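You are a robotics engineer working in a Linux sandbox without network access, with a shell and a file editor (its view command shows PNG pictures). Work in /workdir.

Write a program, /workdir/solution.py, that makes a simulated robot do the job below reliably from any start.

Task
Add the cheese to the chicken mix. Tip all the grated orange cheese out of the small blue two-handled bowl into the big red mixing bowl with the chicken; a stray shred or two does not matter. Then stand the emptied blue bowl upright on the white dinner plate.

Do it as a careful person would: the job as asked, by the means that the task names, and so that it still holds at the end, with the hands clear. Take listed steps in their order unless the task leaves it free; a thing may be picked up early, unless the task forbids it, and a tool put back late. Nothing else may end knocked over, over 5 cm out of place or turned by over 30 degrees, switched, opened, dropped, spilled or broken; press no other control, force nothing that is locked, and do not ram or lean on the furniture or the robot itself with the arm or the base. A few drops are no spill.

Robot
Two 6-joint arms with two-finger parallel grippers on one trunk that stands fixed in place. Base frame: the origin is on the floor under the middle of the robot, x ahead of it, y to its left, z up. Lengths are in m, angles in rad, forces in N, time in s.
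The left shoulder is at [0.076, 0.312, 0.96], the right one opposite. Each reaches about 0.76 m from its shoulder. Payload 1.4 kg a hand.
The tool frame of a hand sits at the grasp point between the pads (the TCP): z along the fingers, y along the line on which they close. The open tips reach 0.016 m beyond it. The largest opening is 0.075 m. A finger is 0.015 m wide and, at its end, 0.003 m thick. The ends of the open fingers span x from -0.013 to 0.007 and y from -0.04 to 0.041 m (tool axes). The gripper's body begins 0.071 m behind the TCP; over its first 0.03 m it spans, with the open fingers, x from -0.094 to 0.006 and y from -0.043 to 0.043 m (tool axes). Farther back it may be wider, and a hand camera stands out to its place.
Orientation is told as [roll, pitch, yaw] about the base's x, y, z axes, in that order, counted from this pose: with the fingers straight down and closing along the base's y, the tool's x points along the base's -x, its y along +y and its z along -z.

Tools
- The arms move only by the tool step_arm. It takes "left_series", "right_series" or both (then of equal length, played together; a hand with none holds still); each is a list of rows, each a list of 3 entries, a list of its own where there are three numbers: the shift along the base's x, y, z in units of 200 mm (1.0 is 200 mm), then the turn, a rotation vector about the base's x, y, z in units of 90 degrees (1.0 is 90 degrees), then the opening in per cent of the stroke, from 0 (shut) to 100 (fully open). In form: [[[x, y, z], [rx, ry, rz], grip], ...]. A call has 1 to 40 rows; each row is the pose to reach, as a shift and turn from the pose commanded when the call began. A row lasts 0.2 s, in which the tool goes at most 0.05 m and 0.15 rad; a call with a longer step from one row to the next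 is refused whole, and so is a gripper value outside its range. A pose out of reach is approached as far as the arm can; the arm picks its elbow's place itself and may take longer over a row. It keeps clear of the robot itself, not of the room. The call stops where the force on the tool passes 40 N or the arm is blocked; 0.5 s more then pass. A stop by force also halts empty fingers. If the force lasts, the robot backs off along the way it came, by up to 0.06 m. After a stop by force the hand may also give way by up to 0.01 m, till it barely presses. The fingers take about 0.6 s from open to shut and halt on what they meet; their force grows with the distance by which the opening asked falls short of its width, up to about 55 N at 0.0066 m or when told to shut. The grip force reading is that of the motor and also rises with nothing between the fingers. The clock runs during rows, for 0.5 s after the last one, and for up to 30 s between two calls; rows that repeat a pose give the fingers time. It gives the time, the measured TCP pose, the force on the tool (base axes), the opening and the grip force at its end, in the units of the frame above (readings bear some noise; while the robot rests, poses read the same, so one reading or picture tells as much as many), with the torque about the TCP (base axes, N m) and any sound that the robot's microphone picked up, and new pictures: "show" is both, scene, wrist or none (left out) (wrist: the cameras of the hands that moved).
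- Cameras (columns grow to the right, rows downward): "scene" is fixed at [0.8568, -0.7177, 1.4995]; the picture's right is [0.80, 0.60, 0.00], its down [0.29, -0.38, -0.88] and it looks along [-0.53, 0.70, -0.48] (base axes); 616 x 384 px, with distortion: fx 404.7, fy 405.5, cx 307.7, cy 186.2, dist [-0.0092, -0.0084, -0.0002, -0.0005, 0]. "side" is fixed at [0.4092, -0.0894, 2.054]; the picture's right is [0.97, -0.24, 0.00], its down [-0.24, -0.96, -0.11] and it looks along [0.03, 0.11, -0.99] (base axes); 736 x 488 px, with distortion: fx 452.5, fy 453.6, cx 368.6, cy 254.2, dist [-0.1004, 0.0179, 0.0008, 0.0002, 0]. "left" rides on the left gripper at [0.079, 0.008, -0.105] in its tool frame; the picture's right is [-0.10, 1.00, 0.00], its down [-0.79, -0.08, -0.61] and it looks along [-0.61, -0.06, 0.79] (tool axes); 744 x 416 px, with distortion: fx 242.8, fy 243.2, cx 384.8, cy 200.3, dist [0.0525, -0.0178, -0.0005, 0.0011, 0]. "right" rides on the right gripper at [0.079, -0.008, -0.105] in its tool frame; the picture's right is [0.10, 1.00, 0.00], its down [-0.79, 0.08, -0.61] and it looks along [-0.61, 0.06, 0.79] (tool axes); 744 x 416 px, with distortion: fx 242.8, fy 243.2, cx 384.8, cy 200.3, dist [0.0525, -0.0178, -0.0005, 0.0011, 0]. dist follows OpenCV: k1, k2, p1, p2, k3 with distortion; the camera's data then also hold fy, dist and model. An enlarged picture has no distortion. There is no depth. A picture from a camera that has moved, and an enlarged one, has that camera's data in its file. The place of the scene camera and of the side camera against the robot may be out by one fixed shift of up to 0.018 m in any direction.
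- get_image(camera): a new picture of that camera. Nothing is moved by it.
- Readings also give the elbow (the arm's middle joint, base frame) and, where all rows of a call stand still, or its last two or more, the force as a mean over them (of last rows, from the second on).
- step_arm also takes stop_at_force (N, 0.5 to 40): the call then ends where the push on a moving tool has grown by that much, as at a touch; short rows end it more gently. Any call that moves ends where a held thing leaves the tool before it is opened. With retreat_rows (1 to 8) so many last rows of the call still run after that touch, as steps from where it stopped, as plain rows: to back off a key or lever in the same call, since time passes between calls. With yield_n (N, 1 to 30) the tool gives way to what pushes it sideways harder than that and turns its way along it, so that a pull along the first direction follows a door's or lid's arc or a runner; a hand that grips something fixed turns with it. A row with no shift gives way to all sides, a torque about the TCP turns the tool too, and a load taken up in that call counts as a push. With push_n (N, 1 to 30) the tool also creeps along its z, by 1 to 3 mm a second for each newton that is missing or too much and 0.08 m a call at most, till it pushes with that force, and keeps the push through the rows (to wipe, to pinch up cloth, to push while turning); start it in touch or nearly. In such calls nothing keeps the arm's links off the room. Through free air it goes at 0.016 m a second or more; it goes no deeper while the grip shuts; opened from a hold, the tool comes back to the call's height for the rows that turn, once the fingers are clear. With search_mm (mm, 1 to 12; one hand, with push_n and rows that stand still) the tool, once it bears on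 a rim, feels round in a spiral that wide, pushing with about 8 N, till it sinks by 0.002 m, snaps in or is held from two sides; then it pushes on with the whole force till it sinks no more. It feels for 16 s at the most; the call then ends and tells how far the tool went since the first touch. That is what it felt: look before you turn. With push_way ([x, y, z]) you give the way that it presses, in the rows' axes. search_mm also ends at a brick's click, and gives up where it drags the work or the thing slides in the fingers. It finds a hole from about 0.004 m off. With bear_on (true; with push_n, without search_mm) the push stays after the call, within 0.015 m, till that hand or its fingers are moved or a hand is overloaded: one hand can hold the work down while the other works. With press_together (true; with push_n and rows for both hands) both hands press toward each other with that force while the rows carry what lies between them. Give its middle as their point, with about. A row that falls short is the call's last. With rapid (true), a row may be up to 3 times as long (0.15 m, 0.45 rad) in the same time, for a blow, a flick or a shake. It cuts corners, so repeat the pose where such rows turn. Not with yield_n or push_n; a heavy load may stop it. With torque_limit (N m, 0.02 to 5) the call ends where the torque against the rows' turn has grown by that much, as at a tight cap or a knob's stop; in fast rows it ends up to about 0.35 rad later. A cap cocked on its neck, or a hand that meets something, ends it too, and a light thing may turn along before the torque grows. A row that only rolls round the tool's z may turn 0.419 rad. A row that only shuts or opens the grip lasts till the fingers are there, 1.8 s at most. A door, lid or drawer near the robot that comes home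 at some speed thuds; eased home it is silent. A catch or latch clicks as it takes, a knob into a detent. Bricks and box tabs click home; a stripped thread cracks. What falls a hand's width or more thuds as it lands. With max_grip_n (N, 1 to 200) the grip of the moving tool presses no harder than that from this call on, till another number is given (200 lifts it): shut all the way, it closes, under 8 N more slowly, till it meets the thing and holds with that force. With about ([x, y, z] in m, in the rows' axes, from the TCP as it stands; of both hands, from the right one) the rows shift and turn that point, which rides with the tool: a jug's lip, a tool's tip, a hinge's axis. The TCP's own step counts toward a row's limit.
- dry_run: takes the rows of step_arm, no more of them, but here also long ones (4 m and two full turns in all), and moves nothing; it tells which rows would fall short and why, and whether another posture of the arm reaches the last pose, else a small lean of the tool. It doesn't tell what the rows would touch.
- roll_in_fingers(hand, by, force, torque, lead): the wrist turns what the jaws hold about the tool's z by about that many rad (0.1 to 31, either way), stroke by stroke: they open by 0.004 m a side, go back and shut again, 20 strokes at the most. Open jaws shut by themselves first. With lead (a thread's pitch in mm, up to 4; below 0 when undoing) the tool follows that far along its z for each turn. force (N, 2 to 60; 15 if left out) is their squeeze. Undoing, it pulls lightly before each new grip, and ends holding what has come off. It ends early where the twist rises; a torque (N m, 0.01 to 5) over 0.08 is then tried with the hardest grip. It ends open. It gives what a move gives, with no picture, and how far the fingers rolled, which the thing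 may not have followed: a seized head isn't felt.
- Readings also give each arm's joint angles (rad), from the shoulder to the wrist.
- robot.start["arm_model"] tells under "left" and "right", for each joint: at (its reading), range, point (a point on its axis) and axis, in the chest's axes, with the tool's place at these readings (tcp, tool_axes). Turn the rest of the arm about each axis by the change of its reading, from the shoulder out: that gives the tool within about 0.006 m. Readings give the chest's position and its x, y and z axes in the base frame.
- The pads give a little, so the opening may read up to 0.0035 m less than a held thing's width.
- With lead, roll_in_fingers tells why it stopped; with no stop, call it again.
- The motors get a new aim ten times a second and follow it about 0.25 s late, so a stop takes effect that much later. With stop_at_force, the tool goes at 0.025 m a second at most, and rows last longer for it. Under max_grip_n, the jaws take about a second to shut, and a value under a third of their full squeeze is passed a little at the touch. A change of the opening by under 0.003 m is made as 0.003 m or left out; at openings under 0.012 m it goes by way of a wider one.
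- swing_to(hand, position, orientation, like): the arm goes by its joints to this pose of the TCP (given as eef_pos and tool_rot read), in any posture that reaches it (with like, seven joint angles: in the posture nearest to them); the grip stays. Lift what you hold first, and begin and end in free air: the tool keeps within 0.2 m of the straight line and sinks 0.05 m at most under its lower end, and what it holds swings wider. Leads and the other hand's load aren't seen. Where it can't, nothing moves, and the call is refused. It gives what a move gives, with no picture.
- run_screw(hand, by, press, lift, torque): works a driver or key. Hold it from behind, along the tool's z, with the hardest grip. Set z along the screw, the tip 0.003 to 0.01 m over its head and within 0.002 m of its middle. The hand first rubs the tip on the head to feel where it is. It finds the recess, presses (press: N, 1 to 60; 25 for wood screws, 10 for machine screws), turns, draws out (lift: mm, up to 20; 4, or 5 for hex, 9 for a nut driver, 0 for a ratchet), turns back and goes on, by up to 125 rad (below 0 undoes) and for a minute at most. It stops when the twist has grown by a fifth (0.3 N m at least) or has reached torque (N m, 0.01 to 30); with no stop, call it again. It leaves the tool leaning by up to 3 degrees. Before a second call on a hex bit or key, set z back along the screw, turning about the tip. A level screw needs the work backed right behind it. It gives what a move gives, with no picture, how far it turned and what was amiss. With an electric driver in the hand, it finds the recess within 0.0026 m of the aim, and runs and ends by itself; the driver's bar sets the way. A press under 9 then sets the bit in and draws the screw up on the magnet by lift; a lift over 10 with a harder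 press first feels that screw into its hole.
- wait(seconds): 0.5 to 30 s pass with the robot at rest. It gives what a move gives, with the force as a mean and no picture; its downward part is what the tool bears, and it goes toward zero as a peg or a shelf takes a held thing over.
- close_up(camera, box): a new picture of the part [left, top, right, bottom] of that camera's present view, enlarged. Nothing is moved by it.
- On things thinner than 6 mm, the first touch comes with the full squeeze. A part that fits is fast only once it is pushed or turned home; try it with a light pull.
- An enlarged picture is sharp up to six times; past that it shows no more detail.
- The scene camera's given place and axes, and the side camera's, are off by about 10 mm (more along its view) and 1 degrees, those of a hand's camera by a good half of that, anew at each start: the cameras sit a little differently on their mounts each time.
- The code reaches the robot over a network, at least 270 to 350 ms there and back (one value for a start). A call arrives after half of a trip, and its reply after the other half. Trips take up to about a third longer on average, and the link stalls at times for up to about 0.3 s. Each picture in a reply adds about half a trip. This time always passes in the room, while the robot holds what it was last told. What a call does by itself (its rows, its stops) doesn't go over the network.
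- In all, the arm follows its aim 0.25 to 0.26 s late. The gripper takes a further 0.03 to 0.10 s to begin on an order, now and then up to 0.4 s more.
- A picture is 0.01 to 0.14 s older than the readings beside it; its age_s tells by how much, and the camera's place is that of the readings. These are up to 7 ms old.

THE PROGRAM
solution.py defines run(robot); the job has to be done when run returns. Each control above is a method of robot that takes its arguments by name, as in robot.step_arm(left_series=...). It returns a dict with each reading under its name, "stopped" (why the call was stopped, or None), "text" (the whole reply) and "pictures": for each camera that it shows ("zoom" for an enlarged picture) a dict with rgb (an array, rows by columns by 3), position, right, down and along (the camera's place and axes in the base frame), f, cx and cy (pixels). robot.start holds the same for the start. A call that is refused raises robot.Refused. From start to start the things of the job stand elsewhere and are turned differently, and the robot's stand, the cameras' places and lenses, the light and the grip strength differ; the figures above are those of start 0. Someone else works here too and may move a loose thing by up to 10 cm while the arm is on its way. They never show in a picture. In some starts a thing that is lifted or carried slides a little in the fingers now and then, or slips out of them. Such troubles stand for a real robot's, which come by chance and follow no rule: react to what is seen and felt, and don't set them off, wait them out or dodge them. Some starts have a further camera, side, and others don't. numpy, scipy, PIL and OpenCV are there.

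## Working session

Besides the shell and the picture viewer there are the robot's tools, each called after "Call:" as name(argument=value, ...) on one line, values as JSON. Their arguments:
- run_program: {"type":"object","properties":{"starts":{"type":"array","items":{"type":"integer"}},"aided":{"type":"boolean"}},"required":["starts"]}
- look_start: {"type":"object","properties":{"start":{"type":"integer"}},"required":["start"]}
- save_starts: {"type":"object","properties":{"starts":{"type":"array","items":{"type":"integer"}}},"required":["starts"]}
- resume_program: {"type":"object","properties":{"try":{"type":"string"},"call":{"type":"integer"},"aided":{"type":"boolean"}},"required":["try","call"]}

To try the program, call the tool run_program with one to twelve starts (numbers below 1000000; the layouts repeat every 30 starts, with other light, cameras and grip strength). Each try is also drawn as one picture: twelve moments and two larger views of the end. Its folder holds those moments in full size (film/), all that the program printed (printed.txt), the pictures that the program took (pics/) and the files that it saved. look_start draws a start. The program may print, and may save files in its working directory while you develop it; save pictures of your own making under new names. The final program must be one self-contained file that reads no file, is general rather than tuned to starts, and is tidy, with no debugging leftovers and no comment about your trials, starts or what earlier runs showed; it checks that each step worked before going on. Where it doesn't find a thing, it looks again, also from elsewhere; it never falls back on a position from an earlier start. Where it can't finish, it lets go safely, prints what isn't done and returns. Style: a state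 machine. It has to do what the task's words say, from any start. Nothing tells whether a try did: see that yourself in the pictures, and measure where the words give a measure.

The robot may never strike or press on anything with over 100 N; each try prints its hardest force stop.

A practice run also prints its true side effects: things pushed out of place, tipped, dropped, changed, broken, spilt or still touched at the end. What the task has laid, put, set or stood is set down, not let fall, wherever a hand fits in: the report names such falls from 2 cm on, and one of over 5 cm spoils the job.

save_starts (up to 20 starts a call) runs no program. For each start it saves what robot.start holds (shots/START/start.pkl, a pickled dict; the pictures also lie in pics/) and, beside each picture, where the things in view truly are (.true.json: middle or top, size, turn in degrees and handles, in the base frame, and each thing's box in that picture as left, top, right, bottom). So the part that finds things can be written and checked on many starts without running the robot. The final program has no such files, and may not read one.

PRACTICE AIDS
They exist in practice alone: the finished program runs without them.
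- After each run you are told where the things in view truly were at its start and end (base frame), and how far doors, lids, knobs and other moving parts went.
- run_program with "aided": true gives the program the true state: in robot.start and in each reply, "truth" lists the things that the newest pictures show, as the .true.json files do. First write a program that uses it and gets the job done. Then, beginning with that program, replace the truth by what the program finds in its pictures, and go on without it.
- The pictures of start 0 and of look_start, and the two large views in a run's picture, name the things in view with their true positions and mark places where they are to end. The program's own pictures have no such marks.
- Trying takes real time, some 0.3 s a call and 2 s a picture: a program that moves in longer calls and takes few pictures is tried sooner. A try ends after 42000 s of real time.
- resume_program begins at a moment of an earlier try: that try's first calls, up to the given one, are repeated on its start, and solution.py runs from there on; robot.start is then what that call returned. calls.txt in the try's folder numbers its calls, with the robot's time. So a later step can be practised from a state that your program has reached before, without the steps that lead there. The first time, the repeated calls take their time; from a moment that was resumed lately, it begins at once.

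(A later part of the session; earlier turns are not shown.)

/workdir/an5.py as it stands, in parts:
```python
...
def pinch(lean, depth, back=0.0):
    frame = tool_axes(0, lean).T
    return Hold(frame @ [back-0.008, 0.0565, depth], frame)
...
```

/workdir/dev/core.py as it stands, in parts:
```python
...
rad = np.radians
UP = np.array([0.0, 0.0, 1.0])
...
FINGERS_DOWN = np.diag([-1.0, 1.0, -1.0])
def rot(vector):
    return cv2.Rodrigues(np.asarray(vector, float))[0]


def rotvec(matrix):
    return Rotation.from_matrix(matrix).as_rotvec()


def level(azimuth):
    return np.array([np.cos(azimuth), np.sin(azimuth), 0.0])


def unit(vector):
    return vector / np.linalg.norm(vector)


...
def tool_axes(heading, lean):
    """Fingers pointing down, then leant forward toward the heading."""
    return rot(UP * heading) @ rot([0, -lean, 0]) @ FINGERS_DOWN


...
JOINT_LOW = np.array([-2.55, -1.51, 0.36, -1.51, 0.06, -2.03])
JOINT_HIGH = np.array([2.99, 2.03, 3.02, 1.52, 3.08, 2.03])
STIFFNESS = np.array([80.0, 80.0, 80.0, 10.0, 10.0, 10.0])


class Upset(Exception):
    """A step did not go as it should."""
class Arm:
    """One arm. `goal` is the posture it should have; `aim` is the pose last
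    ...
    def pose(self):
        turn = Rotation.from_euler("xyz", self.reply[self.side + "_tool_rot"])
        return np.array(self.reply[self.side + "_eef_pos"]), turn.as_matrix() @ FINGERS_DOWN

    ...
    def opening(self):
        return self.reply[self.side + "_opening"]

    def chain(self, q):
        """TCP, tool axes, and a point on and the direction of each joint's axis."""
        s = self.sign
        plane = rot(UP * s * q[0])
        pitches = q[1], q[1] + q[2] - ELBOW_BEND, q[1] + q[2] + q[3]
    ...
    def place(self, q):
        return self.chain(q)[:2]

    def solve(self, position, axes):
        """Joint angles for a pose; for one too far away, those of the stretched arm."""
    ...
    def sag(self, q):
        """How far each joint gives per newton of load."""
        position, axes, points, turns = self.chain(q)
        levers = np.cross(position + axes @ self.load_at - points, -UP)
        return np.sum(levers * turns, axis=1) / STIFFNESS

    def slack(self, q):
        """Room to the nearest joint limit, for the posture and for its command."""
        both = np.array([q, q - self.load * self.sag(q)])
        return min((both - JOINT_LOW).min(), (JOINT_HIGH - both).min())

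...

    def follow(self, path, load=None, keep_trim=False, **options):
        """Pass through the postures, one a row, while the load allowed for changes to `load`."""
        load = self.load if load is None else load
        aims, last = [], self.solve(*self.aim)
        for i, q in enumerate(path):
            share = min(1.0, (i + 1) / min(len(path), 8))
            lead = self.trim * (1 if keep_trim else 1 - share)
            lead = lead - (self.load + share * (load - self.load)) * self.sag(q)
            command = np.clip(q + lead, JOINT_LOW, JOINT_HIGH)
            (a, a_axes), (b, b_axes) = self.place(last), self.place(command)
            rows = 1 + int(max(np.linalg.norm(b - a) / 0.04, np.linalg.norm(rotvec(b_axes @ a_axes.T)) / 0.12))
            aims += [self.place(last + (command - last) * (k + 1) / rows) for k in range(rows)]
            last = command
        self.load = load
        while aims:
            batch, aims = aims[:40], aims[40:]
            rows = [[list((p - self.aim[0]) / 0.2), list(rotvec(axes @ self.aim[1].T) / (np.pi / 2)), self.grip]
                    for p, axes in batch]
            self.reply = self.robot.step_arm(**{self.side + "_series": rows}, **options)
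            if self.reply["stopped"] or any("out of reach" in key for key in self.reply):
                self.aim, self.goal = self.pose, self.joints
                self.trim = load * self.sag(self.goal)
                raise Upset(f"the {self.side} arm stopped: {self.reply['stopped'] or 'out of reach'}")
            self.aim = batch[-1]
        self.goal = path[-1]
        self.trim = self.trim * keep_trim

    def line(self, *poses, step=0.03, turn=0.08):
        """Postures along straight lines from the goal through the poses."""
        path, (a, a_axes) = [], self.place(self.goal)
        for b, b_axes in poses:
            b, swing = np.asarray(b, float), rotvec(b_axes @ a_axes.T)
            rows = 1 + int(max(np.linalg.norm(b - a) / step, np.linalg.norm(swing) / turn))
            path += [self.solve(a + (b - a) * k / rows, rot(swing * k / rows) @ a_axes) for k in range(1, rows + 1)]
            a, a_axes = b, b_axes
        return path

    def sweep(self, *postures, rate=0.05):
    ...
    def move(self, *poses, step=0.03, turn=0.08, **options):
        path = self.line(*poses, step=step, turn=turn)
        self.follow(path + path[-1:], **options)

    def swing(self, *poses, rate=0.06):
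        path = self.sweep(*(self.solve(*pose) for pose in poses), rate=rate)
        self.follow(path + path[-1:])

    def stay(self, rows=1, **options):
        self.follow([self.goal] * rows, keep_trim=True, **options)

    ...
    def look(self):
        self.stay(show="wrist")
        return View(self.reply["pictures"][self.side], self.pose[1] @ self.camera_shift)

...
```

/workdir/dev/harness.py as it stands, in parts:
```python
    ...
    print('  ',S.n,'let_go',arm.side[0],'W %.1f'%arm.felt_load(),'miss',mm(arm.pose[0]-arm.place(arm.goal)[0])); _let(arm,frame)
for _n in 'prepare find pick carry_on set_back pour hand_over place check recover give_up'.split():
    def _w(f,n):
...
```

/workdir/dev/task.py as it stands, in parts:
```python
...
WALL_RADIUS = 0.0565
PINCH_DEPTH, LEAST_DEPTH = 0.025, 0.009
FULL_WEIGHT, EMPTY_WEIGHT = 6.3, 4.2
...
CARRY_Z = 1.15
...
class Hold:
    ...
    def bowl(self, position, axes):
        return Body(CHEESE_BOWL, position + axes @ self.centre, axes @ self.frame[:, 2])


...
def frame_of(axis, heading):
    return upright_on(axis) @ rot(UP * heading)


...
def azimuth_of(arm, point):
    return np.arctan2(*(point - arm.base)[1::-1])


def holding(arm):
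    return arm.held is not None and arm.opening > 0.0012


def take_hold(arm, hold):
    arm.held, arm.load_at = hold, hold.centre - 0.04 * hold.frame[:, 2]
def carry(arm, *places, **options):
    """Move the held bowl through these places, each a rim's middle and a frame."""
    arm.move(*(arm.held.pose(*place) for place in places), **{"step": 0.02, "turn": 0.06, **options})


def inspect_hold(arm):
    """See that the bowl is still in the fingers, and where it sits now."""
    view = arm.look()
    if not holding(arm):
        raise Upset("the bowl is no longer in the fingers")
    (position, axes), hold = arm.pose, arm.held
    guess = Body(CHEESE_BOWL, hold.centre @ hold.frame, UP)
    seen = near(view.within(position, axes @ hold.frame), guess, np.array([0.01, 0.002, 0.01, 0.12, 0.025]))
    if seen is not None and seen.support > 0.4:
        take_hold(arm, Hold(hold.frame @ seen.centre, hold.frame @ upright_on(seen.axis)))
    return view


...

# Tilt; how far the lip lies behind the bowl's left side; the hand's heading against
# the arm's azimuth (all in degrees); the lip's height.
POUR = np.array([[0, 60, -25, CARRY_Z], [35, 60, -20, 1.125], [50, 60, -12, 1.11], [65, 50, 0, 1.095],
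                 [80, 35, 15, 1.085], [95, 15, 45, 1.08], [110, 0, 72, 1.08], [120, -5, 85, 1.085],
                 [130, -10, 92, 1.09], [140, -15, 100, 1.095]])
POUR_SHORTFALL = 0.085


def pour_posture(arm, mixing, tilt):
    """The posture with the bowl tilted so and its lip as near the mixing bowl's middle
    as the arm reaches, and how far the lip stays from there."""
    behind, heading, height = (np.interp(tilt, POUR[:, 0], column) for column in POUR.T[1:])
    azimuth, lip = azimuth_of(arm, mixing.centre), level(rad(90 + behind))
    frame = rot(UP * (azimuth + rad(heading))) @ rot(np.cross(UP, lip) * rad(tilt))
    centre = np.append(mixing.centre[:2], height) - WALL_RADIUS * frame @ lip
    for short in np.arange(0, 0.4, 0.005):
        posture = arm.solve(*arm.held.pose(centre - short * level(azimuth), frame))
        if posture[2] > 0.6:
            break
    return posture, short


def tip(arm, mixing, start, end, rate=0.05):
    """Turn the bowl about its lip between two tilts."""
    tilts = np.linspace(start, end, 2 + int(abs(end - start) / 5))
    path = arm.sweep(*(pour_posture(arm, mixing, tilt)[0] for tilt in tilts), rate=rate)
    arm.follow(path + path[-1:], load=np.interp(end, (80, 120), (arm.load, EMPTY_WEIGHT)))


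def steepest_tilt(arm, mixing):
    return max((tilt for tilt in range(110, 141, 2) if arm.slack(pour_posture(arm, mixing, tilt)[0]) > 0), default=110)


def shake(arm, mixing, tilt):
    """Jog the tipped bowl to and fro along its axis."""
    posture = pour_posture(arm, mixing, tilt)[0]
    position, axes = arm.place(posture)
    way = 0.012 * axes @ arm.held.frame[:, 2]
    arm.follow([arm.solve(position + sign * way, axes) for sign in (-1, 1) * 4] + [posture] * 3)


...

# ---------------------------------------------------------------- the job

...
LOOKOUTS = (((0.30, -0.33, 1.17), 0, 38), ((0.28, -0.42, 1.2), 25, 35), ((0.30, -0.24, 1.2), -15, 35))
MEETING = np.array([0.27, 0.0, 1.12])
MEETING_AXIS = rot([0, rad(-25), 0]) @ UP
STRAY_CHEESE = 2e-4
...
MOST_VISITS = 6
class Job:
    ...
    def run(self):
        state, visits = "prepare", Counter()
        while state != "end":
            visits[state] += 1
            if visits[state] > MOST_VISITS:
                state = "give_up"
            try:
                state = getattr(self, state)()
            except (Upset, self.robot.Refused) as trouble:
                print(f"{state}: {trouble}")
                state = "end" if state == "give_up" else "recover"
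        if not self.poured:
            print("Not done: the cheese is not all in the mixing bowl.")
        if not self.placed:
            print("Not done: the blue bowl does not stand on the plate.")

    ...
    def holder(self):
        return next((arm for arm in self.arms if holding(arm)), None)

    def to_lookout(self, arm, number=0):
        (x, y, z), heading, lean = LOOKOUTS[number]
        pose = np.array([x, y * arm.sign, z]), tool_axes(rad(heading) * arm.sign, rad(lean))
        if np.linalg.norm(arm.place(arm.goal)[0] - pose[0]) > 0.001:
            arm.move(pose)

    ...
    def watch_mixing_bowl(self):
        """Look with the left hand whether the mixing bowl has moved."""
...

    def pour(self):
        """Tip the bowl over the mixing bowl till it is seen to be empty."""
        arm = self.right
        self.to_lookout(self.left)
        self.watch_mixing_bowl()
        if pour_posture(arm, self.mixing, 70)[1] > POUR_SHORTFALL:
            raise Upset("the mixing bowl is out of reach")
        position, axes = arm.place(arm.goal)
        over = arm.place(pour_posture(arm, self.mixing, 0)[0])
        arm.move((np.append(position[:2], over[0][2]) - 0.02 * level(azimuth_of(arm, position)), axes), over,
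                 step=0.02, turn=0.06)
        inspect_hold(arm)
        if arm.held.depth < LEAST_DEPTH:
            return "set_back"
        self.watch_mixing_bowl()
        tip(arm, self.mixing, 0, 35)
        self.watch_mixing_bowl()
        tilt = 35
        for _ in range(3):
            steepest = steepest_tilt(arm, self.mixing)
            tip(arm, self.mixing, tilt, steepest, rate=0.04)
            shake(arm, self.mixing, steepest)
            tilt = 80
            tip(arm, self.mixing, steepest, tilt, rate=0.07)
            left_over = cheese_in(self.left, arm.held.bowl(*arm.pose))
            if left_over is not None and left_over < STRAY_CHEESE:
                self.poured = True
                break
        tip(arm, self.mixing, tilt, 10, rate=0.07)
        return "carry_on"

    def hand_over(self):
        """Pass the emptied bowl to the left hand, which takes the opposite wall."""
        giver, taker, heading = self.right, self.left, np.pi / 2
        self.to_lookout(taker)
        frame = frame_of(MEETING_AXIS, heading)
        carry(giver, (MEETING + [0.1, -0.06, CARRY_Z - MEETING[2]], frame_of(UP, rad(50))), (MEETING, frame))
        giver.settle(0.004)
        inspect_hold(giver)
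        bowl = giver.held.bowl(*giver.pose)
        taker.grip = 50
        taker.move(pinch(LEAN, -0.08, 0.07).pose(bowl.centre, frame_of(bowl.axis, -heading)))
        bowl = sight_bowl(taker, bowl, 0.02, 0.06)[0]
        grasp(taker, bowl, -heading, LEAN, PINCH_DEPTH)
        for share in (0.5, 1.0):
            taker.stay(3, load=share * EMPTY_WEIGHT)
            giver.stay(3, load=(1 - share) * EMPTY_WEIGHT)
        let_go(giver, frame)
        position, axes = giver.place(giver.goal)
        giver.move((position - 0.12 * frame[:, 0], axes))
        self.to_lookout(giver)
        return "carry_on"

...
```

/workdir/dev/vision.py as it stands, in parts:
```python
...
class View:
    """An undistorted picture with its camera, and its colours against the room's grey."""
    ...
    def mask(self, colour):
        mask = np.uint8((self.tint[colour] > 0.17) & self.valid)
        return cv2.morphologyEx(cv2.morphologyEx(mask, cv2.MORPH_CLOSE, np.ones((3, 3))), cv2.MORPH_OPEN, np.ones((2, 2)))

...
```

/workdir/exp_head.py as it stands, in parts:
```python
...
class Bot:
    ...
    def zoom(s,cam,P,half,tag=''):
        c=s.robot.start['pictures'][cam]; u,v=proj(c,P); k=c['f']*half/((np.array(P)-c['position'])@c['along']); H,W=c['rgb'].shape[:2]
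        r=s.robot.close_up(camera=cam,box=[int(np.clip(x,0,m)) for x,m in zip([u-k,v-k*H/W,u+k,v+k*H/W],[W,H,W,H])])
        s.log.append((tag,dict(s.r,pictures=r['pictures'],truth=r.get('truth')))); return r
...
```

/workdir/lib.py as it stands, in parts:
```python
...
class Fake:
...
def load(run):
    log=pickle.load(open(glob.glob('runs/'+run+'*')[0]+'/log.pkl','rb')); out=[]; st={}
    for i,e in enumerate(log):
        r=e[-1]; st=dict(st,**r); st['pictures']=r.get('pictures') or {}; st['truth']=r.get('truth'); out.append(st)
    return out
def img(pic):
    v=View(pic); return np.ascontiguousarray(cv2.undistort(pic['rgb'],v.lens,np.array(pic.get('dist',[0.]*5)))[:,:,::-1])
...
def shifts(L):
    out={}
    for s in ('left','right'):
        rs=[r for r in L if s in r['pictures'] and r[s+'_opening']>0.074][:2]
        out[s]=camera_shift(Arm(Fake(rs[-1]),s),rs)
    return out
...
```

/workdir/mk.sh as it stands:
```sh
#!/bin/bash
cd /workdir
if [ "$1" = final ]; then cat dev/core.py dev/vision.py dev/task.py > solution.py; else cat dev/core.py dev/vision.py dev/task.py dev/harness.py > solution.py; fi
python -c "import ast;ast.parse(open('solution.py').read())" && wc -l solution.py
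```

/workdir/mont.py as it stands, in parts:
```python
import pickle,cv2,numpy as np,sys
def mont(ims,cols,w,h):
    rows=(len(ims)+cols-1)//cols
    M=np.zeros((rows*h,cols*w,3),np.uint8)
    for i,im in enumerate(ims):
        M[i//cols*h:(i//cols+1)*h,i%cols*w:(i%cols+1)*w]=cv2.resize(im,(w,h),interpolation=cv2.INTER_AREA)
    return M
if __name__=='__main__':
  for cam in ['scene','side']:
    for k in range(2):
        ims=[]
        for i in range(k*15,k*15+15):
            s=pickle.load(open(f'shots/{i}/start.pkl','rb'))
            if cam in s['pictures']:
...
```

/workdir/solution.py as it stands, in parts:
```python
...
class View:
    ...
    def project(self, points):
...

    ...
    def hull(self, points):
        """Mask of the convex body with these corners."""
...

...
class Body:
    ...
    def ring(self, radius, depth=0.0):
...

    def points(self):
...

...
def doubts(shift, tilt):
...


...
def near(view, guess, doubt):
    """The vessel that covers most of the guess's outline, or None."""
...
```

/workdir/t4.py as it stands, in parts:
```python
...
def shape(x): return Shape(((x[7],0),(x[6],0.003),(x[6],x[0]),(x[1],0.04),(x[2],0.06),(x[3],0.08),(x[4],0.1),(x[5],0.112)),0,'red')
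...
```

```bash
cd /workdir; ls runs/012_start0/pics | grep png | tr '\n' ' '; ls runs/014_start0/pics | grep png | tail -4;  python - <<'EOF'
import cv2,glob,numpy as np
f=sorted(glob.glob('runs/012_start0/pics/*side.png'))[-1]; a=cv2.imread(f)
z=cv2.imread(sorted(glob.glob('runs/014_start0/pics/*zoom.png'))[-1]); l=cv2.imread(sorted(glob.glob('runs/014_start0/pics/*left.png'))[-1]); print(z.shape)
a=cv2.resize(a[100:340,300:600],None,fx=2,fy=2); z=cv2.resize(z,(int(480*z.shape[1]/z.shape[0]),480)); l=cv2.resize(l,(858,480))
cv2.imwrite('view/a.png',np.hstack([a,z,l]))
EOF
```

```text
000_left.png 000_right.png 000_scene.png 000_side.png 001_right.png 002_left.png 004_right.png 008_right.png 010_right.png 015_right.png 018_right.png 022_right.png 025_left.png 027_left.png 030_left.png 032_left.png 035_left.png 037_left.png 040_left.png 041_right.png 045_right.png 047_left.png 050_left.png 052_left.png 054_left.png 059_left.png 060_scene.png 061_side.png 070_left.png 074_left.png 079_left.png 084_left.png 087_left.png 091_left.png 094_left.png 096_left.png 096_scene.png 065_left.png
068_left.png
076_left.png
077_zoom.png
(417, 744, 3)
```

View /workdir/view/a.png

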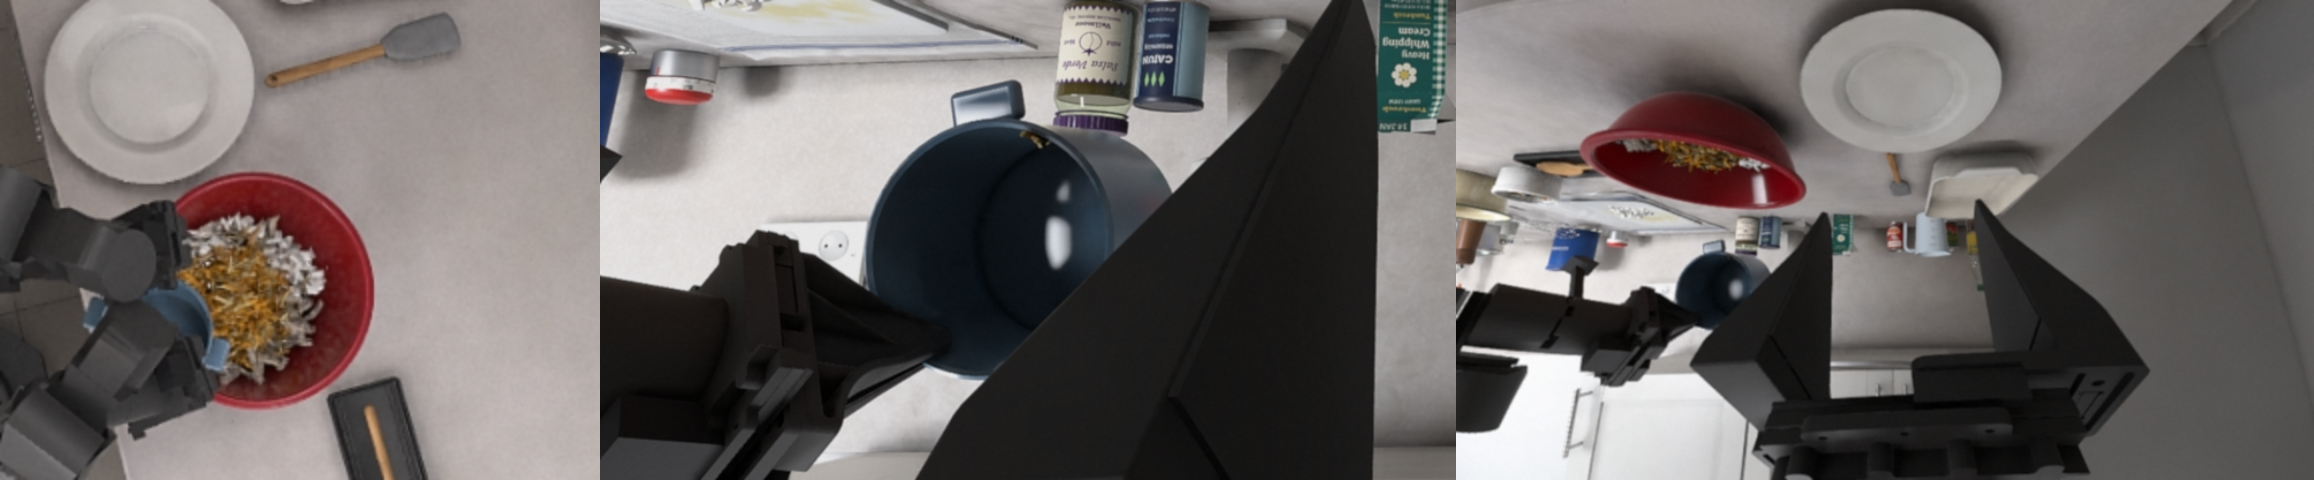

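```bash
cd /workdir; python - <<'EOF'
from lib import *
L=load('014_start0'); sh=shifts(L)
r=[r for r in L if 'zoom' in r['pictures']][-1]; pic=r['pictures']['zoom']; v=View(pic,Arm(Fake(r),'left').pose[1]@sh['left'])
im=img(pic); m=cv2.cvtColor(v.mask('orange')*255,cv2.COLOR_GRAY2BGR); b=cv2.cvtColor(v.mask('blue')*255,cv2.COLOR_GRAY2BGR)
big=cv2.resize(im[90:160,330:430],None,fx=7.44,fy=5.96,interpolation=cv2.INTER_CUBIC)[:417,:744]
big=np.uint8(np.clip(255*(big/255.)**0.6,0,255))
cv2.imwrite('view/a.png',np.vstack([np.hstack([im,big]),np.hstack([m,b])]))
for i in (52,53,54,55,56): print(i,[ (t['tilt'],t['centre']) for t in L[i]['truth'] or [] if t['name']=='cheese bowl'],L[i]['right_tool_rot'],L[i]['right_joint angles'])
print([t for t in L[56]['truth'] if t['name']=='cheese bowl'], [t['name'] for t in L[56]['truth']])
EOF
```

```text
52 [(78, [0.634, 0.032, 1.137])] [-1.742, -0.66, 2.173] [0.56, 0.457, 0.0, 1.41, -0.431, 1.634, -0.913]
53 [(127, [0.562, 0.037, 1.211])] [-2.01, 0.442, 2.581] [0.463, 0.361, 0.0, 1.824, -1.131, 0.894, -1.71]
54 [(125, [0.564, 0.039, 1.193])] [-1.979, 0.436, 2.595] [0.463, 0.374, 0.0, 1.845, -1.129, 0.887, -1.721]
55 [(84, [0.628, 0.027, 1.181])] [-1.871, -0.672, 2.23] [0.564, 0.419, 0.0, 1.412, -0.494, 1.663, -0.897]
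56 [(84, [0.628, 0.027, 1.181])] [-1.871, -0.672, 2.23] [0.564, 0.419, 0.0, 1.412, -0.494, 1.663, -0.897]
[{'name': 'cheese bowl', 'centre': [0.628, 0.027, 1.181], 'size': [0.118, 0.154, 0.072], 'yaw': -89.0, 'tilt': 84, 'foot_top_z': [1.091, 1.271]}] ['cheese bowl', 'mixing bowl', 'dinner plate', 'spoon rest', 'wooden spoon']
```

View /workdir/view/a.png

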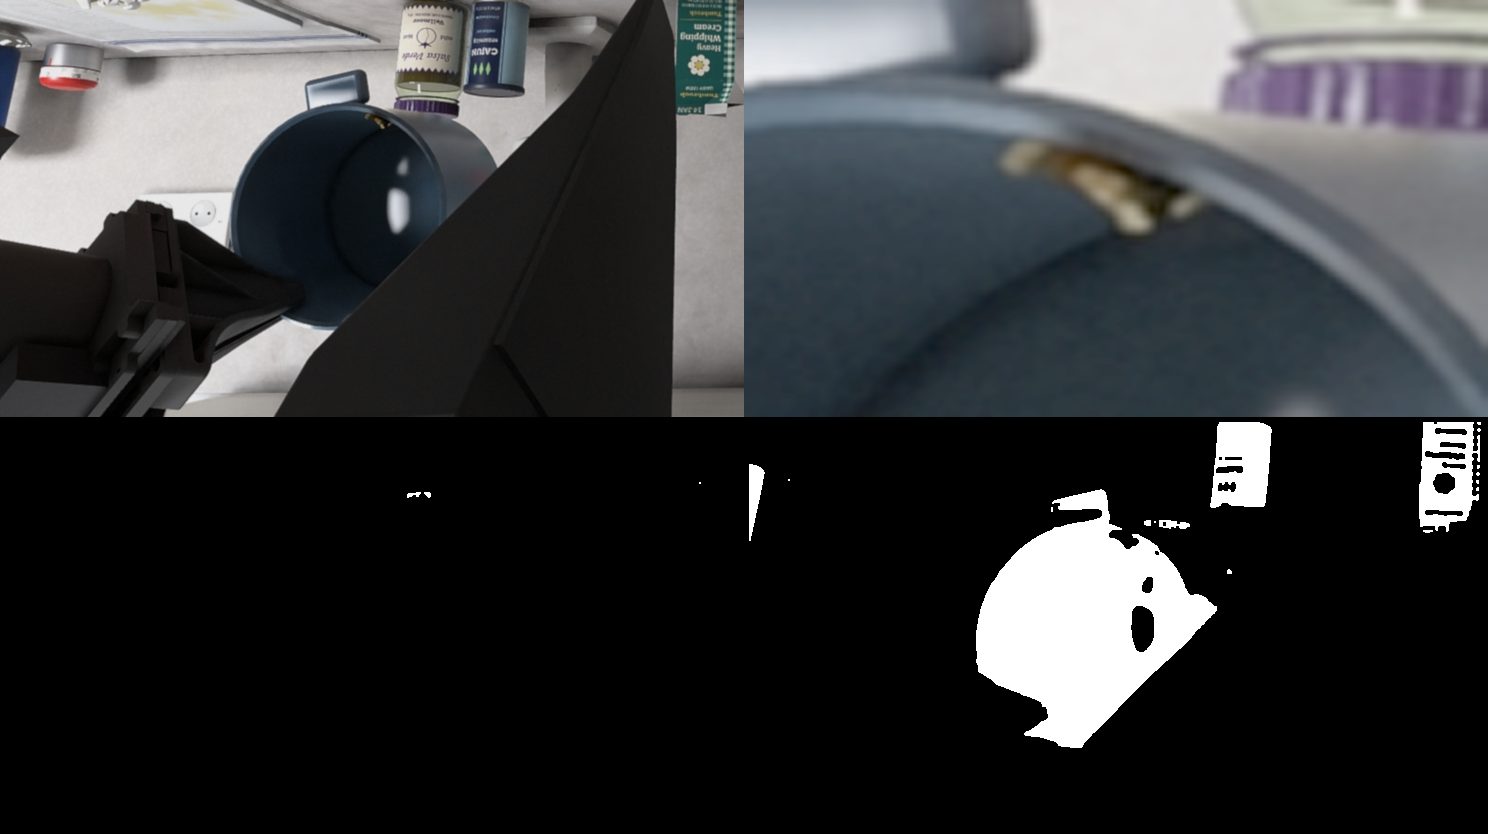

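```bash
cd /workdir; cat > an9.py <<'EOF'
from an5 import *
out=[]
for C in ([0.44,-0.06,1.15],[0.46,-0.1,1.15],[0.42,-0.02,1.15]):
  C=np.array(C)
  for tilt in (50,55,60,65):
    for hd in (-15,0,15):
      for lam in (20,35,50):
        u=level(rad(90+lam)); M=rot(UP*rad(hd))@rot(np.cross(UP,u)*rad(tilt)); sl=[];gap=[]
        for lean in (33,45,52):
            h=pinch(rad(lean),0.02); load(A,h,4.2); q=A.solve(*h.pose(C,M)); sl.append(A.slack(q)); gap.append(np.linalg.norm(A.place(q-4.2*A.sag(q))[0]-A.place(q)[0]))
        for dist in (0.32,0.38):
          eye=C+dist*M[:,2]; head=np.arctan2(-M[1,2],-M[0,2])
          for lean in (38,45,52):
            R=tool_axes(head,rad(lean)); p=eye-R@[0.079,0.008,-0.105]; L.load=0; s2=L.slack(L.solve(p,R))
            off=(90-tilt)-(52-lean)
            if 17<=off<=27: out.append((min(min(sl),s2),C.tolist(),tilt,hd,lam,dist,lean,np.round(p,3).tolist(),round(np.degrees(head)),round(max(gap),3),round(min(sl),2),round(s2,2)))
for t in (50,55,60,65):
    for o in sorted([o for o in out if o[2]==t],reverse=True)[:5]: print(o[1:])
EOF
python an9.py
```

```text
([0.46, -0.1, 1.15], 50, 15, 35, 0.32, 38, [0.364, -0.03, 1.322], -40, np.float64(0.038), np.float64(0.69), np.float64(-0.22))
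([0.46, -0.1, 1.15], 50, 0, 50, 0.32, 38, [0.364, -0.03, 1.322], -40, np.float64(0.034), np.float64(0.52), np.float64(-0.22))
([0.46, -0.1, 1.15], 50, 15, 20, 0.32, 38, [0.386, -0.008, 1.322], -55, np.float64(0.031), np.float64(0.57), np.float64(-0.23))
([0.46, -0.1, 1.15], 50, 0, 35, 0.32, 38, [0.386, -0.008, 1.322], -55, np.float64(0.028), np.float64(0.4), np.float64(-0.23))
([0.46, -0.1, 1.15], 50, -15, 50, 0.32, 38, [0.386, -0.008, 1.322], -55, np.float64(0.024), np.float64(0.23), np.float64(-0.23))
([0.46, -0.1, 1.15], 55, 15, 35, 0.32, 38, [0.351, -0.019, 1.299], -40, np.float64(0.038), np.float64(0.64), np.float64(-0.23))
([0.46, -0.1, 1.15], 55, 0, 50, 0.32, 38, [0.351, -0.019, 1.299], -40, np.float64(0.034), np.float64(0.48), np.float64(-0.23))
([0.46, -0.1, 1.15], 55, 0, 35, 0.32, 38, [0.376, 0.006, 1.299], -55, np.float64(0.027), np.float64(0.34), np.float64(-0.24))
([0.46, -0.1, 1.15], 55, 15, 20, 0.32, 38, [0.376, 0.006, 1.299], -55, np.float64(0.031), np.float64(0.49), np.float64(-0.24))
([0.46, -0.1, 1.15], 55, -15, 50, 0.32, 38, [0.376, 0.006, 1.299], -55, np.float64(0.024), np.float64(0.17), np.float64(-0.24))
([0.46, -0.1, 1.15], 60, 15, 35, 0.32, 45, [0.342, -0.012, 1.292], -40, np.float64(0.038), np.float64(0.59), np.float64(-0.14))
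([0.46, -0.1, 1.15], 60, 0, 50, 0.32, 45, [0.342, -0.012, 1.292], -40, np.float64(0.033), np.float64(0.45), np.float64(-0.14))
([0.46, -0.1, 1.15], 60, 15, 20, 0.32, 45, [0.369, 0.016, 1.292], -55, np.float64(0.03), np.float64(0.43), np.float64(-0.15))
([0.46, -0.1, 1.15], 60, 0, 35, 0.32, 45, [0.369, 0.016, 1.292], -55, np.float64(0.027), np.float64(0.28), np.float64(-0.15))
([0.46, -0.1, 1.15], 60, -15, 50, 0.32, 45, [0.369, 0.016, 1.292], -55, np.float64(0.024), np.float64(0.13), np.float64(-0.15))
([0.46, -0.1, 1.15], 65, 15, 50, 0.32, 52, [0.313, -0.04, 1.283], -25, np.float64(0.044), np.float64(0.53), np.float64(-0.12))
([0.46, -0.1, 1.15], 65, 15, 35, 0.32, 52, [0.333, -0.004, 1.283], -40, np.float64(0.037), np.float64(0.56), np.float64(-0.12))
([0.46, -0.1, 1.15], 65, 15, 20, 0.32, 52, [0.362, 0.025, 1.283], -55, np.float64(0.03), np.float64(0.37), np.float64(-0.12))
([0.46, -0.1, 1.15], 65, 0, 50, 0.32, 52, [0.333, -0.004, 1.283], -40, np.float64(0.033), np.float64(0.41), np.float64(-0.12))
([0.46, -0.1, 1.15], 65, 0, 35, 0.32, 52, [0.362, 0.025, 1.283], -55, np.float64(0.027), np.float64(0.25), np.float64(-0.12))
```

```bash
cd /workdir; sed -i 's/for C in (\[0.44.*/for C in ([0.38,0.05,1.15],[0.42,0.08,1.15],[0.42,0.02,1.15],[0.36,0.0,1.15],[0.40,0.12,1.15]):/; s/for tilt in (50,55,60,65)/for tilt in (55,60,65,70)/; s/for t in (50,55,60,65)/for t in (55,60,65,70)/; s/for hd in (-15,0,15)/for hd in (0,15,30)/; s/for dist in (0.32,0.38)/for dist in (0.26,0.30)/' an9.py; python an9.py | sed 's/np.float64//g'
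```

```text
([0.42, 0.02, 1.15], 55, 30, 20, 0.26, 38, [0.349, 0.069, 1.265], -40, (0.033), (0.51), (-0.29))
([0.42, 0.02, 1.15], 55, 15, 35, 0.26, 38, [0.349, 0.069, 1.265], -40, (0.03), (0.35), (-0.29))
([0.42, 0.02, 1.15], 55, 0, 50, 0.26, 38, [0.349, 0.069, 1.265], -40, (0.026), (0.19), (-0.29))
([0.42, 0.02, 1.15], 55, 30, 35, 0.26, 38, [0.339, 0.049, 1.265], -25, (0.04), (0.65), (-0.31))
([0.42, 0.02, 1.15], 55, 15, 50, 0.26, 38, [0.339, 0.049, 1.265], -25, (0.036), (0.5), (-0.31))
([0.42, 0.02, 1.15], 60, 30, 20, 0.26, 45, [0.342, 0.075, 1.262], -40, (0.032), (0.44), (-0.21))
([0.42, 0.02, 1.15], 60, 15, 35, 0.26, 45, [0.342, 0.075, 1.262], -40, (0.029), (0.3), (-0.21))
([0.42, 0.02, 1.15], 60, 0, 50, 0.26, 45, [0.342, 0.075, 1.262], -40, (0.026), (0.16), (-0.21))
([0.42, 0.02, 1.15], 60, 30, 35, 0.26, 45, [0.33, 0.053, 1.262], -25, (0.04), (0.61), (-0.23))
([0.42, 0.02, 1.15], 60, 15, 50, 0.26, 45, [0.33, 0.053, 1.262], -25, (0.035), (0.47), (-0.23))
([0.38, 0.05, 1.15], 65, 30, 20, 0.26, 52, [0.295, 0.111, 1.257], -40, (0.028), (0.28), (0.07))
([0.38, 0.05, 1.15], 65, 15, 35, 0.26, 52, [0.295, 0.111, 1.257], -40, (0.025), (0.15), (0.07))
([0.36, 0.0, 1.15], 65, 30, 20, 0.26, 52, [0.275, 0.061, 1.257], -40, (0.026), (0.29), (0.05))
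([0.36, 0.0, 1.15], 65, 15, 35, 0.26, 52, [0.275, 0.061, 1.257], -40, (0.023), (0.16), (0.05))
([0.4, 0.12, 1.15], 65, 30, 35, 0.26, 52, [0.302, 0.157, 1.257], -25, (0.037), (0.42), (0.05))
([0.42, 0.02, 1.15], 70, 30, 20, 0.26, 52, [0.328, 0.086, 1.237], -40, (0.032), (0.35), (0.21))
([0.42, 0.02, 1.15], 70, 15, 35, 0.26, 52, [0.328, 0.086, 1.237], -40, (0.029), (0.26), (0.21))
([0.36, 0.0, 1.15], 70, 30, 20, 0.26, 52, [0.268, 0.066, 1.237], -40, (0.025), (0.24), (0.19))
([0.38, 0.05, 1.15], 70, 30, 20, 0.26, 52, [0.288, 0.116, 1.237], -40, (0.027), (0.23), (0.19))
([0.42, 0.08, 1.15], 70, 15, 50, 0.26, 52, [0.314, 0.12, 1.237], -25, (0.035), (0.26), (0.18))
```

```bash
cd /workdir; python - <<'EOF'
s=open('dev/core.py').read()
a=s.index("    def follow(self"); b=s.index("    def line(self")
s=s[:a]+'''    def follow(self, path, load=None, keep_trim=False, **options):
        """Pass through the postures, one a row, allowing for `load`: a new value or one for each posture."""
        shares = np.minimum(np.arange(1, len(path) + 1) / min(len(path), 8), 1)
        loads = self.load if load is None else load
        loads = loads if np.ndim(loads) else self.load + shares * (loads - self.load)
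        aims, last = [], self.solve(*self.aim)
        for q, share, load in zip(path, shares, loads):
            lead = self.trim * (1 if keep_trim else 1 - share) - load * self.sag(q)
            command = np.clip(q + lead, JOINT_LOW, JOINT_HIGH)
            (a, a_axes), (b, b_axes) = self.place(last), self.place(command)
            rows = 1 + int(max(np.linalg.norm(b - a) / 0.047, np.linalg.norm(rotvec(b_axes @ a_axes.T)) / 0.14))
            aims += [self.place(last + (command - last) * (k + 1) / rows) for k in range(rows)]
            last = command
        self.load = loads[-1]
        while aims:
            batch, aims = aims[:MOST_ROWS], aims[MOST_ROWS:]
            rows = [[list((p - self.aim[0]) / 0.2), list(rotvec(axes @ self.aim[1].T) / (np.pi / 2)), self.grip]
                    for p, axes in batch]
            self.reply = self.robot.step_arm(**{self.side + "_series": rows}, **options)
            trouble = self.reply["stopped"] or next((key for key in self.reply if "out of reach" in key), None)
            if trouble:
                self.regain()
                raise Upset(trouble)
            self.aim = batch[-1]
        self.goal = path[-1]
        self.trim = self.trim * keep_trim

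    def regain(self):
        """A stop leaves the command unknown: give a new one that keeps the arm where it is."""
        self.load *= self.holding
        self.goal, self.trim = self.joints, np.zeros(6)
        command = np.clip(self.goal - self.load * self.sag(self.goal), JOINT_LOW, JOINT_HIGH)
        self.aim = position, axes = self.place(command)
        self.reply = self.robot.swing_to(hand=self.side, position=list(position), like=list(np.insert(command, 2, 0)),
                                         orientation=list(Rotation.from_matrix(axes @ FINGERS_DOWN).as_euler("xyz")))

'''+s[b:]
s=s.replace('''STIFFNESS = np.array([80.0, 80.0, 80.0, 10.0, 10.0, 10.0])
''','''STIFFNESS = np.array([80.0, 80.0, 80.0, 10.0, 10.0, 10.0])
MOST_ROWS = 40
''')
s=s.replace('''        return self.reply[self.side + "_opening"]
''','''        return self.reply[self.side + "_opening"]

    @property
    def holding(self):
        return self.held is not None and self.opening > 0.0012
''')
a=s.index("    def swing(self"); b=s.index("    def stay(self")
s=s[:a]+s[b:]
open('dev/core.py','w').write(s)

s=open('dev/task.py').read()
s=s.replace('''def holding(arm):
    return arm.held is not None and arm.opening > 0.0012


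''','')
s=s.replace("not holding(arm)","not arm.holding").replace("if holding(arm)","if arm.holding")
a=s.index("# Tilt; how far the lip"); b=s.index("# ---------------------------------------------------------------- the job")
s=s[:a]+'''# Tilt; how far the lip lies behind the bowl's left side; the hand's heading against
# the arm's azimuth (all in degrees); the lip's height.
POUR = np.array([[0, 55, -25, CARRY_Z], [35, 55, -20, 1.135], [50, 55, -12, 1.12], [65, 50, 0, 1.1],
                 [80, 35, 15, 1.085], [95, 15, 45, 1.08], [110, 0, 72, 1.08], [120, -5, 85, 1.085],
                 [130, -10, 92, 1.09], [140, -15, 100, 1.095]])
THROW = 0.02
MOST_SHORTFALL = 0.1


def tilted(heading, behind, tilt):
    """The frame of a bowl tilted toward its left side or so much behind it, and the way to its lip."""
    lip = level(rad(90 + behind))
    frame = rot(UP * heading) @ rot(np.cross(UP, lip) * rad(tilt))
    return frame, frame @ lip


def pour_posture(arm, mixing, tilt):
    """The posture that pours at this tilt as near the mixing bowl's middle as the arm
    reaches, and by how much it falls short."""
    behind, heading, height = (np.interp(tilt, POUR[:, 0], column) for column in POUR.T[1:])
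    azimuth = azimuth_of(arm, mixing.centre)
    frame, lip = tilted(azimuth + rad(heading), behind, tilt)
    centre = np.append((mixing.centre - THROW * frame[:, 2])[:2], height) - WALL_RADIUS * lip
    for short in np.arange(0, 0.4, 0.005):
        posture = arm.solve(*arm.held.pose(centre - short * level(azimuth), frame))
        if posture[2] > 0.6:
            break
    return posture, short


def steepest_tilt(arm, mixing):
    return max((tilt for tilt in range(110, 141, 2) if arm.slack(pour_posture(arm, mixing, tilt)[0]) > 0), default=110)


def tip_out(arm, mixing):
    """Tilt the bowl about its lip as far as the wrist goes, and shake it. The tilting is
    one call, because the arm sags too far on the way to be let rest there."""
    tilts = np.interp(np.arange(1, 37), (0, 11, 36), (0, 55, steepest_tilt(arm, mixing)))
    path = [pour_posture(arm, mixing, tilt)[0] for tilt in tilts]
    arm.follow(path, load=np.interp(tilts, (90, 120), (arm.load, EMPTY_WEIGHT)))
    position, axes = arm.place(arm.goal)
    way = 0.02 * unit(axes @ arm.held.frame[:, 2] * [1, 1, 0])
    arm.follow([arm.solve(position + sign * way, axes) for sign in (1, -1) * 12] + [arm.goal] * 3)


def tip_back(arm, mixing):
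    tilt = np.degrees(np.arccos(arm.held.bowl(*arm.pose).axis[2]))
    arm.follow([pour_posture(arm, mixing, tilt)[0] for tilt in np.linspace(tilt, 10, 3 + int(tilt / 5))[1:]])


def cheese_in(watcher, bowl):
    """How much cheese the watcher's camera sees in the bowl's mouth, in square metres; None if unclear."""
    view = watcher.look()
    seen = near(view, bowl, doubts(0.025, 0.08))
    if seen is None:
        return None
    pixels = view.project(seen.points())
    box = np.clip(np.concatenate([pixels.min(axis=0) - 30, pixels.max(axis=0) + 30]), 0, view.valid.shape[::-1] * 2)
    view = View(watcher.robot.close_up(camera=watcher.side, box=[int(edge) for edge in box])["pictures"]["zoom"],
                watcher.pose[1] @ watcher.camera_shift)
    seen = near(view, seen, doubts(0.01, 0.08))
    if seen is None or seen.support < 0.3:
        return None
    pixel = np.linalg.norm(seen.centre - view.position) / view.lens[0, 0]
    return (view.mask("orange") & view.hull(seen.ring(0.054))).sum() * pixel**2


'''+s[b:]
a=s.index("    def pour(self):"); b=s.index("    def hand_over(self):")
s=s[:a]+'''    def pour(self):
        """Bring the bowl up to the mixing bowl and tip it out there."""
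        arm = self.right
        self.to_lookout(self.left)
        self.watch_mixing_bowl()
        position, axes = arm.place(arm.goal)
        over = arm.place(pour_posture(arm, self.mixing, 0)[0])
        arm.move((np.append(position[:2], over[0][2]) - 0.02 * level(azimuth_of(arm, position)), axes), over,
                 step=0.02, turn=0.06)
        inspect_hold(arm)
        if arm.held.depth < LEAST_DEPTH or self.watch_mixing_bowl():
            return "carry_on"
        if pour_posture(arm, self.mixing, 70)[1] > MOST_SHORTFALL:
            raise Upset("the mixing bowl is out of reach")
        try:
            tip_out(arm, self.mixing)
        finally:
            if arm.holding:
                tip_back(arm, self.mixing)
        return "inspect"

    def inspect(self):
        """Show the bowl's inside to the left hand's camera."""
        carry(self.right, (SHOWING, tilted(*SHOWING_TILT)[0]), turn=0.08)
        inspect_hold(self.right)
        self.left.move(WATCHING)
        left_over = cheese_in(self.left, self.right.held.bowl(*self.right.pose))
        self.to_lookout(self.left)
        self.poured = left_over is not None and left_over < STRAY_CHEESE
        return "carry_on"

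'''+s[b:]
s=s.replace('''MEETING = np.array([0.27''','''SHOWING, SHOWING_TILT = np.array([0.42, 0.02, 1.15]), (rad(30), 20, 70)
WATCHING = np.array([0.32, 0.093, 1.243]), tool_axes(rad(-40), rad(53))
MEETING = np.array([0.27''')
s=s.replace('''            visits[state] += 1
            if visits[state] > MOST_VISITS:''','''            visits[state] += 1
            if state != "carry_on" and visits[state] > MOST_VISITS:''')
s=s.replace("carry(giver, (MEETING + [0.1, -0.06, CARRY_Z - MEETING[2]], frame_of(UP, rad(50))), (MEETING, frame))",
 "carry(giver, (MEETING + [0.06, 0, CARRY_Z - MEETING[2]], frame_of(MEETING_AXIS, rad(60))), (MEETING, frame))")
open('dev/task.py','w').write(s)
s=open('dev/harness.py').read()
s=s.replace("pour hand_over","pour inspect hand_over")
open('dev/harness.py','w').write(s)
EOF
./mk.sh; python -c "exec(open('solution.py').read())"
```

```text
1082 solution.py
```

Call:
run_program(starts=[0,4], aided=true)

```text
start 0: the program ran to its end; ended at 256 s after 116 calls; force stops 0; side effects: cheese bowl is still touched; picture: runs/017_start0/film.png
truly, at the start (base frame, m): cheese bowl middle [0.476, -0.298, 0.946], turned -141.0 degrees; mixing bowl middle [0.57, 0.02, 0.966], turned -90.0 degrees; dinner plate middle [0.52, 0.32, 0.922], turned -90.0 degrees; spoon rest middle [0.687, -0.285, 0.917], turned -89.0 degrees; wooden spoon middle [0.687, -0.295, 0.922], turned -89.0 degrees; right pan cupboard door middle [0.409, -0.453, 0.511], turned to 0.0 degrees (shut 0.0, open 108.0)
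truly, at the end (base frame, m): cheese bowl middle [0.288, 0.004, 1.077], turned -42.0 degrees; mixing bowl middle [0.57, 0.02, 0.966], turned -90.0 degrees; dinner plate middle [0.52, 0.32, 0.922], turned -90.0 degrees
truly, parts that move: right pan cupboard door turns from 0 (shut) to 108 (open) degrees: 0 at the start, 0 to 0 on the way, 0 at the end
 1
   71 sighting red at [ 563   18 1000] ax [ 1. -3.] sup 0.83 err [ -8   1 -22]
   71 watch_mixing_bowl (np.False_, 'red at [ 572   20 1022] ax [0. 0.] sup 0.90 err [2 0 0]')
   71 steepest_tilt 134 short [np.float64(0.0), np.float64(0.0), np.float64(0.0)]
== 74 inspect t 182
   76 inspect_hold r c [-4 55 31] depth 31 lean 42 side -1 open 4.8 W 5.0/4.2 err [-3 -4 -2] tilt 75
   79 cheese_in 0.0
== 80 carry_on t 196
   81 inspect_hold r c [-4 55 31] depth 31 lean 41 side -1 open 4.8 W 5.0/4.2 err [-3 -5 -2] tilt 75
== 81 hand_over t 197
   83 inspect_hold r c [ 2 56 25] depth 25 lean 28 side -1 open 4.8 W 3.9/4.2 err [-1 -1  1] tilt 29
   85 sight_bowl l blue at [ 284   -2 1117] ax [-26. -12.] sup 0.63 err [14 -4  6] miss [ 1  2 -2]
   88 sight_bowl l blue at [ 282    2 1120] ax [-26. -12.] sup 0.63 err [13  1  8] miss [0 0 1]
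   90 sight_bowl l blue at [ 281    0 1120] ax [-26. -12.] sup 0.61 err [12 -1  8] miss [ 0 -1 -1]
   94 inspect_hold l c [-6 54 26] depth 26 lean 42 side 0 open 8.4 W -0.4/0.0 err [ 7 -2 10] tilt 28
   98 let_go r W -0.1 miss [ 4 -7 -1]
   !! 100 step_arm None ['row 9 (row 9: the arm would meet the other arm; short by 0.005 m and 0.0 rad)']
hand_over: right hand out of reach, approached as far as the arm can
== 101 recover t 238
   101 let_go r W 0.0 miss [1 0 0]
   !! 103 step_arm None ['row 1 (row 1: the arm would meet the other arm; short by 0.004 m and 0.0 rad)']
recover: right hand out of reach, approached as far as the arm can
== 104 recover t 242
   104 let_go r W 0.0 miss [1 0 0]
   !! 106 step_arm None ['row 1 (row 1: the arm would meet the other arm; short by 0.004 m and 0.0 rad)']
recover: right hand out of reach, approached as far as the arm can
== 107 recover t 245
   107 let_go r W -0.0 miss [1 0 0]
   !! 109 step_arm None ['row 1 (row 1: the arm would meet the other arm; short by 0.004 m and 0.0 rad)']
recover: right hand out of reach, approached as far as the arm can
== 110 recover t 249
   110 let_go r W -0.1 miss [1 0 0]
   !! 112 step_arm None ['row 1 (row 1: the arm would meet the other arm; short by 0.004 m and 0.0 rad)']
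recover: right hand out of reach, approached as far as the arm can
== 113 recover t 253
   113 let_go r W -0.0 miss [ 1 -1  0]
   !! 115 step_arm None ['row 1 (row 1: the arm would meet the other arm; short by 0.004 m and 0.0 rad)']
recover: right hand out of reach, approached as far as the arm can
== 116 give_up t 256
Not done: the blue bowl does not stand on the plate.
end t 256.2 calls 116

start 4: the program ran to its end; ended at 528 s after 238 calls; force stops 0; side effects: none; picture: runs/017_start4/film.png
truly, at the start (base frame, m): cheese bowl middle [0.523, -0.341, 0.946], turned -168.0 degrees; mixing bowl middle [0.67, 0.02, 0.966], turned -90.0 degrees; dinner plate middle [0.588, 0.344, 0.922], turned -9.0 degrees; top worktop unit drawer middle [0.708, 0.42, 0.78], slid to 0.0 (shut 0.0, open 0.475)
truly, at the end (base frame, m): cheese bowl middle [0.589, 0.352, 0.952], turned 58.0 degrees; mixing bowl middle [0.671, 0.021, 0.966], turned -90.0 degrees; dinner plate middle [0.588, 0.343, 0.922], turned -9.0 degrees
truly, parts that move: top worktop unit drawer slides from 0 (shut) to 475 (open) mm: 0 at the start, 0 to 0 on the way, 0 at the end; second worktop unit drawer slides from 0 (shut) to 475 (open) mm: 0 at the start, 0 to 0 on the way, 0 at the end
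0.  2.] sup 0.79 err [3 1 3] miss [-3  1  2]
   181 easiest_grip (array([-4., 45.]), 'az 6', 'handles 155', 154.0)
   185 sight_bowl l blue at [590 354 990] ax [-1.  1.] sup 0.80 err [0 0 2] miss [-2  0 -1]
   189 sight_bowl l blue at [591 354 991] ax [-1.  1.] sup 0.74 err [ 1 -1  3] miss [ 0  0 -1]
   193 inspect_hold l c [ 1 55 16] depth 16 lean 45 side -1 open 6.6 W 0.0/0.0 err [ 1 -2  4] tilt 2
   !! 195 step_arm stopped in row 9 (left hand): the held thing left the tool; the commanded pose is now the measured one []
pick: stopped in row 9 (left hand): the held thing left the tool; the commanded pose is now the measured one
== 196 recover t 448
   196 let_go l W 0.2 miss [-1  0 -2]
== 199 find t 456
   200 sighting red at [ 668   18 1003] ax [-1.  6.] sup 0.88 err [ -3  -8 -19]
   200 locate red at [ 665   30 1022] ax [0. 0.] sup 0.88 err [-6  9  0]
   201 sighting blue at [588 331 937] ax [ 2. 14.] sup 0.84 err [ 11  24 -57]
   201 locate blue at [584 350 982] ax [0. 0.] sup 0.84 err [  8  52 -13]
== 201 pick t 458
   201 easiest_grip (array([-25.,  45.]), 'az 5', 'handles 130', 132.0)
   203 sight_bowl l blue at [586 303 996] ax [1. 9.] sup 0.80 err [ 9 -1  1] miss [-4 -1 -1]
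   203 easiest_grip (array([-20.,  45.]), 'az 0', 'handles 135', 132.0)
   207 sight_bowl l blue at [577 300 997] ax [ 2. 10.] sup 0.79 err [ 0 -4  3] miss [ 0  1 -1]
   212 sight_bowl l blue at [577 300 998] ax [ 2. 10.] sup 0.81 err [ 0 -4  4] miss [0 0 0]
   217 sight_bowl l blue at [577 301 998] ax [ 2. 10.] sup 0.76 err [ 0 -3  3] miss [ 0 -1  2]
   221 inspect_hold l c [-2 53 22] depth 22 lean 42 side -0 open 6.6 W 0.1/0.0 err [-1 -2  5] tilt 8
== 223 carry_on t 496
   224 inspect_hold l c [ 2 55 20] depth 20 lean 41 side 0 open 5.9 W 4.5/4.3 err [4 0 5] tilt 10
== 224 place t 497
   226 inspect_hold l c [ 2 57 19] depth 19 lean 36 side -0 open 5.3 W 4.1/4.3 err [4 4 2] tilt 4
   226 sighting white at [595 354 949] ax [-1.  0.] sup 0.95 err [ 8 11 14]
   226 easiest_grip (array([ 6., 45.]), 'az 6', None, 171.0)
   228 inspect_hold l c [ 3 56 18] depth 18 lean 35 side -0 open 4.9 W 3.8/4.3 err [4 3 2] tilt 2
   232 let_go l W -0.1 miss [3 0 4]
== 235 check t 523
   237 sighting blue at [612 362 986] ax [-0.  1.] sup 0.82 err [23 10 -2]
   237 locate blue at [610 364 982] ax [0. 0.] sup 0.82 err [21 12 -6]
   238 sighting white at [593 352 945] ax [-1.  1.] sup 0.82 err [ 5  9 10]
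   238 locate white at [587 354 935] ax [0. 0.] sup 0.82 err [-1 11  1]
end t 527.9 calls 238
```

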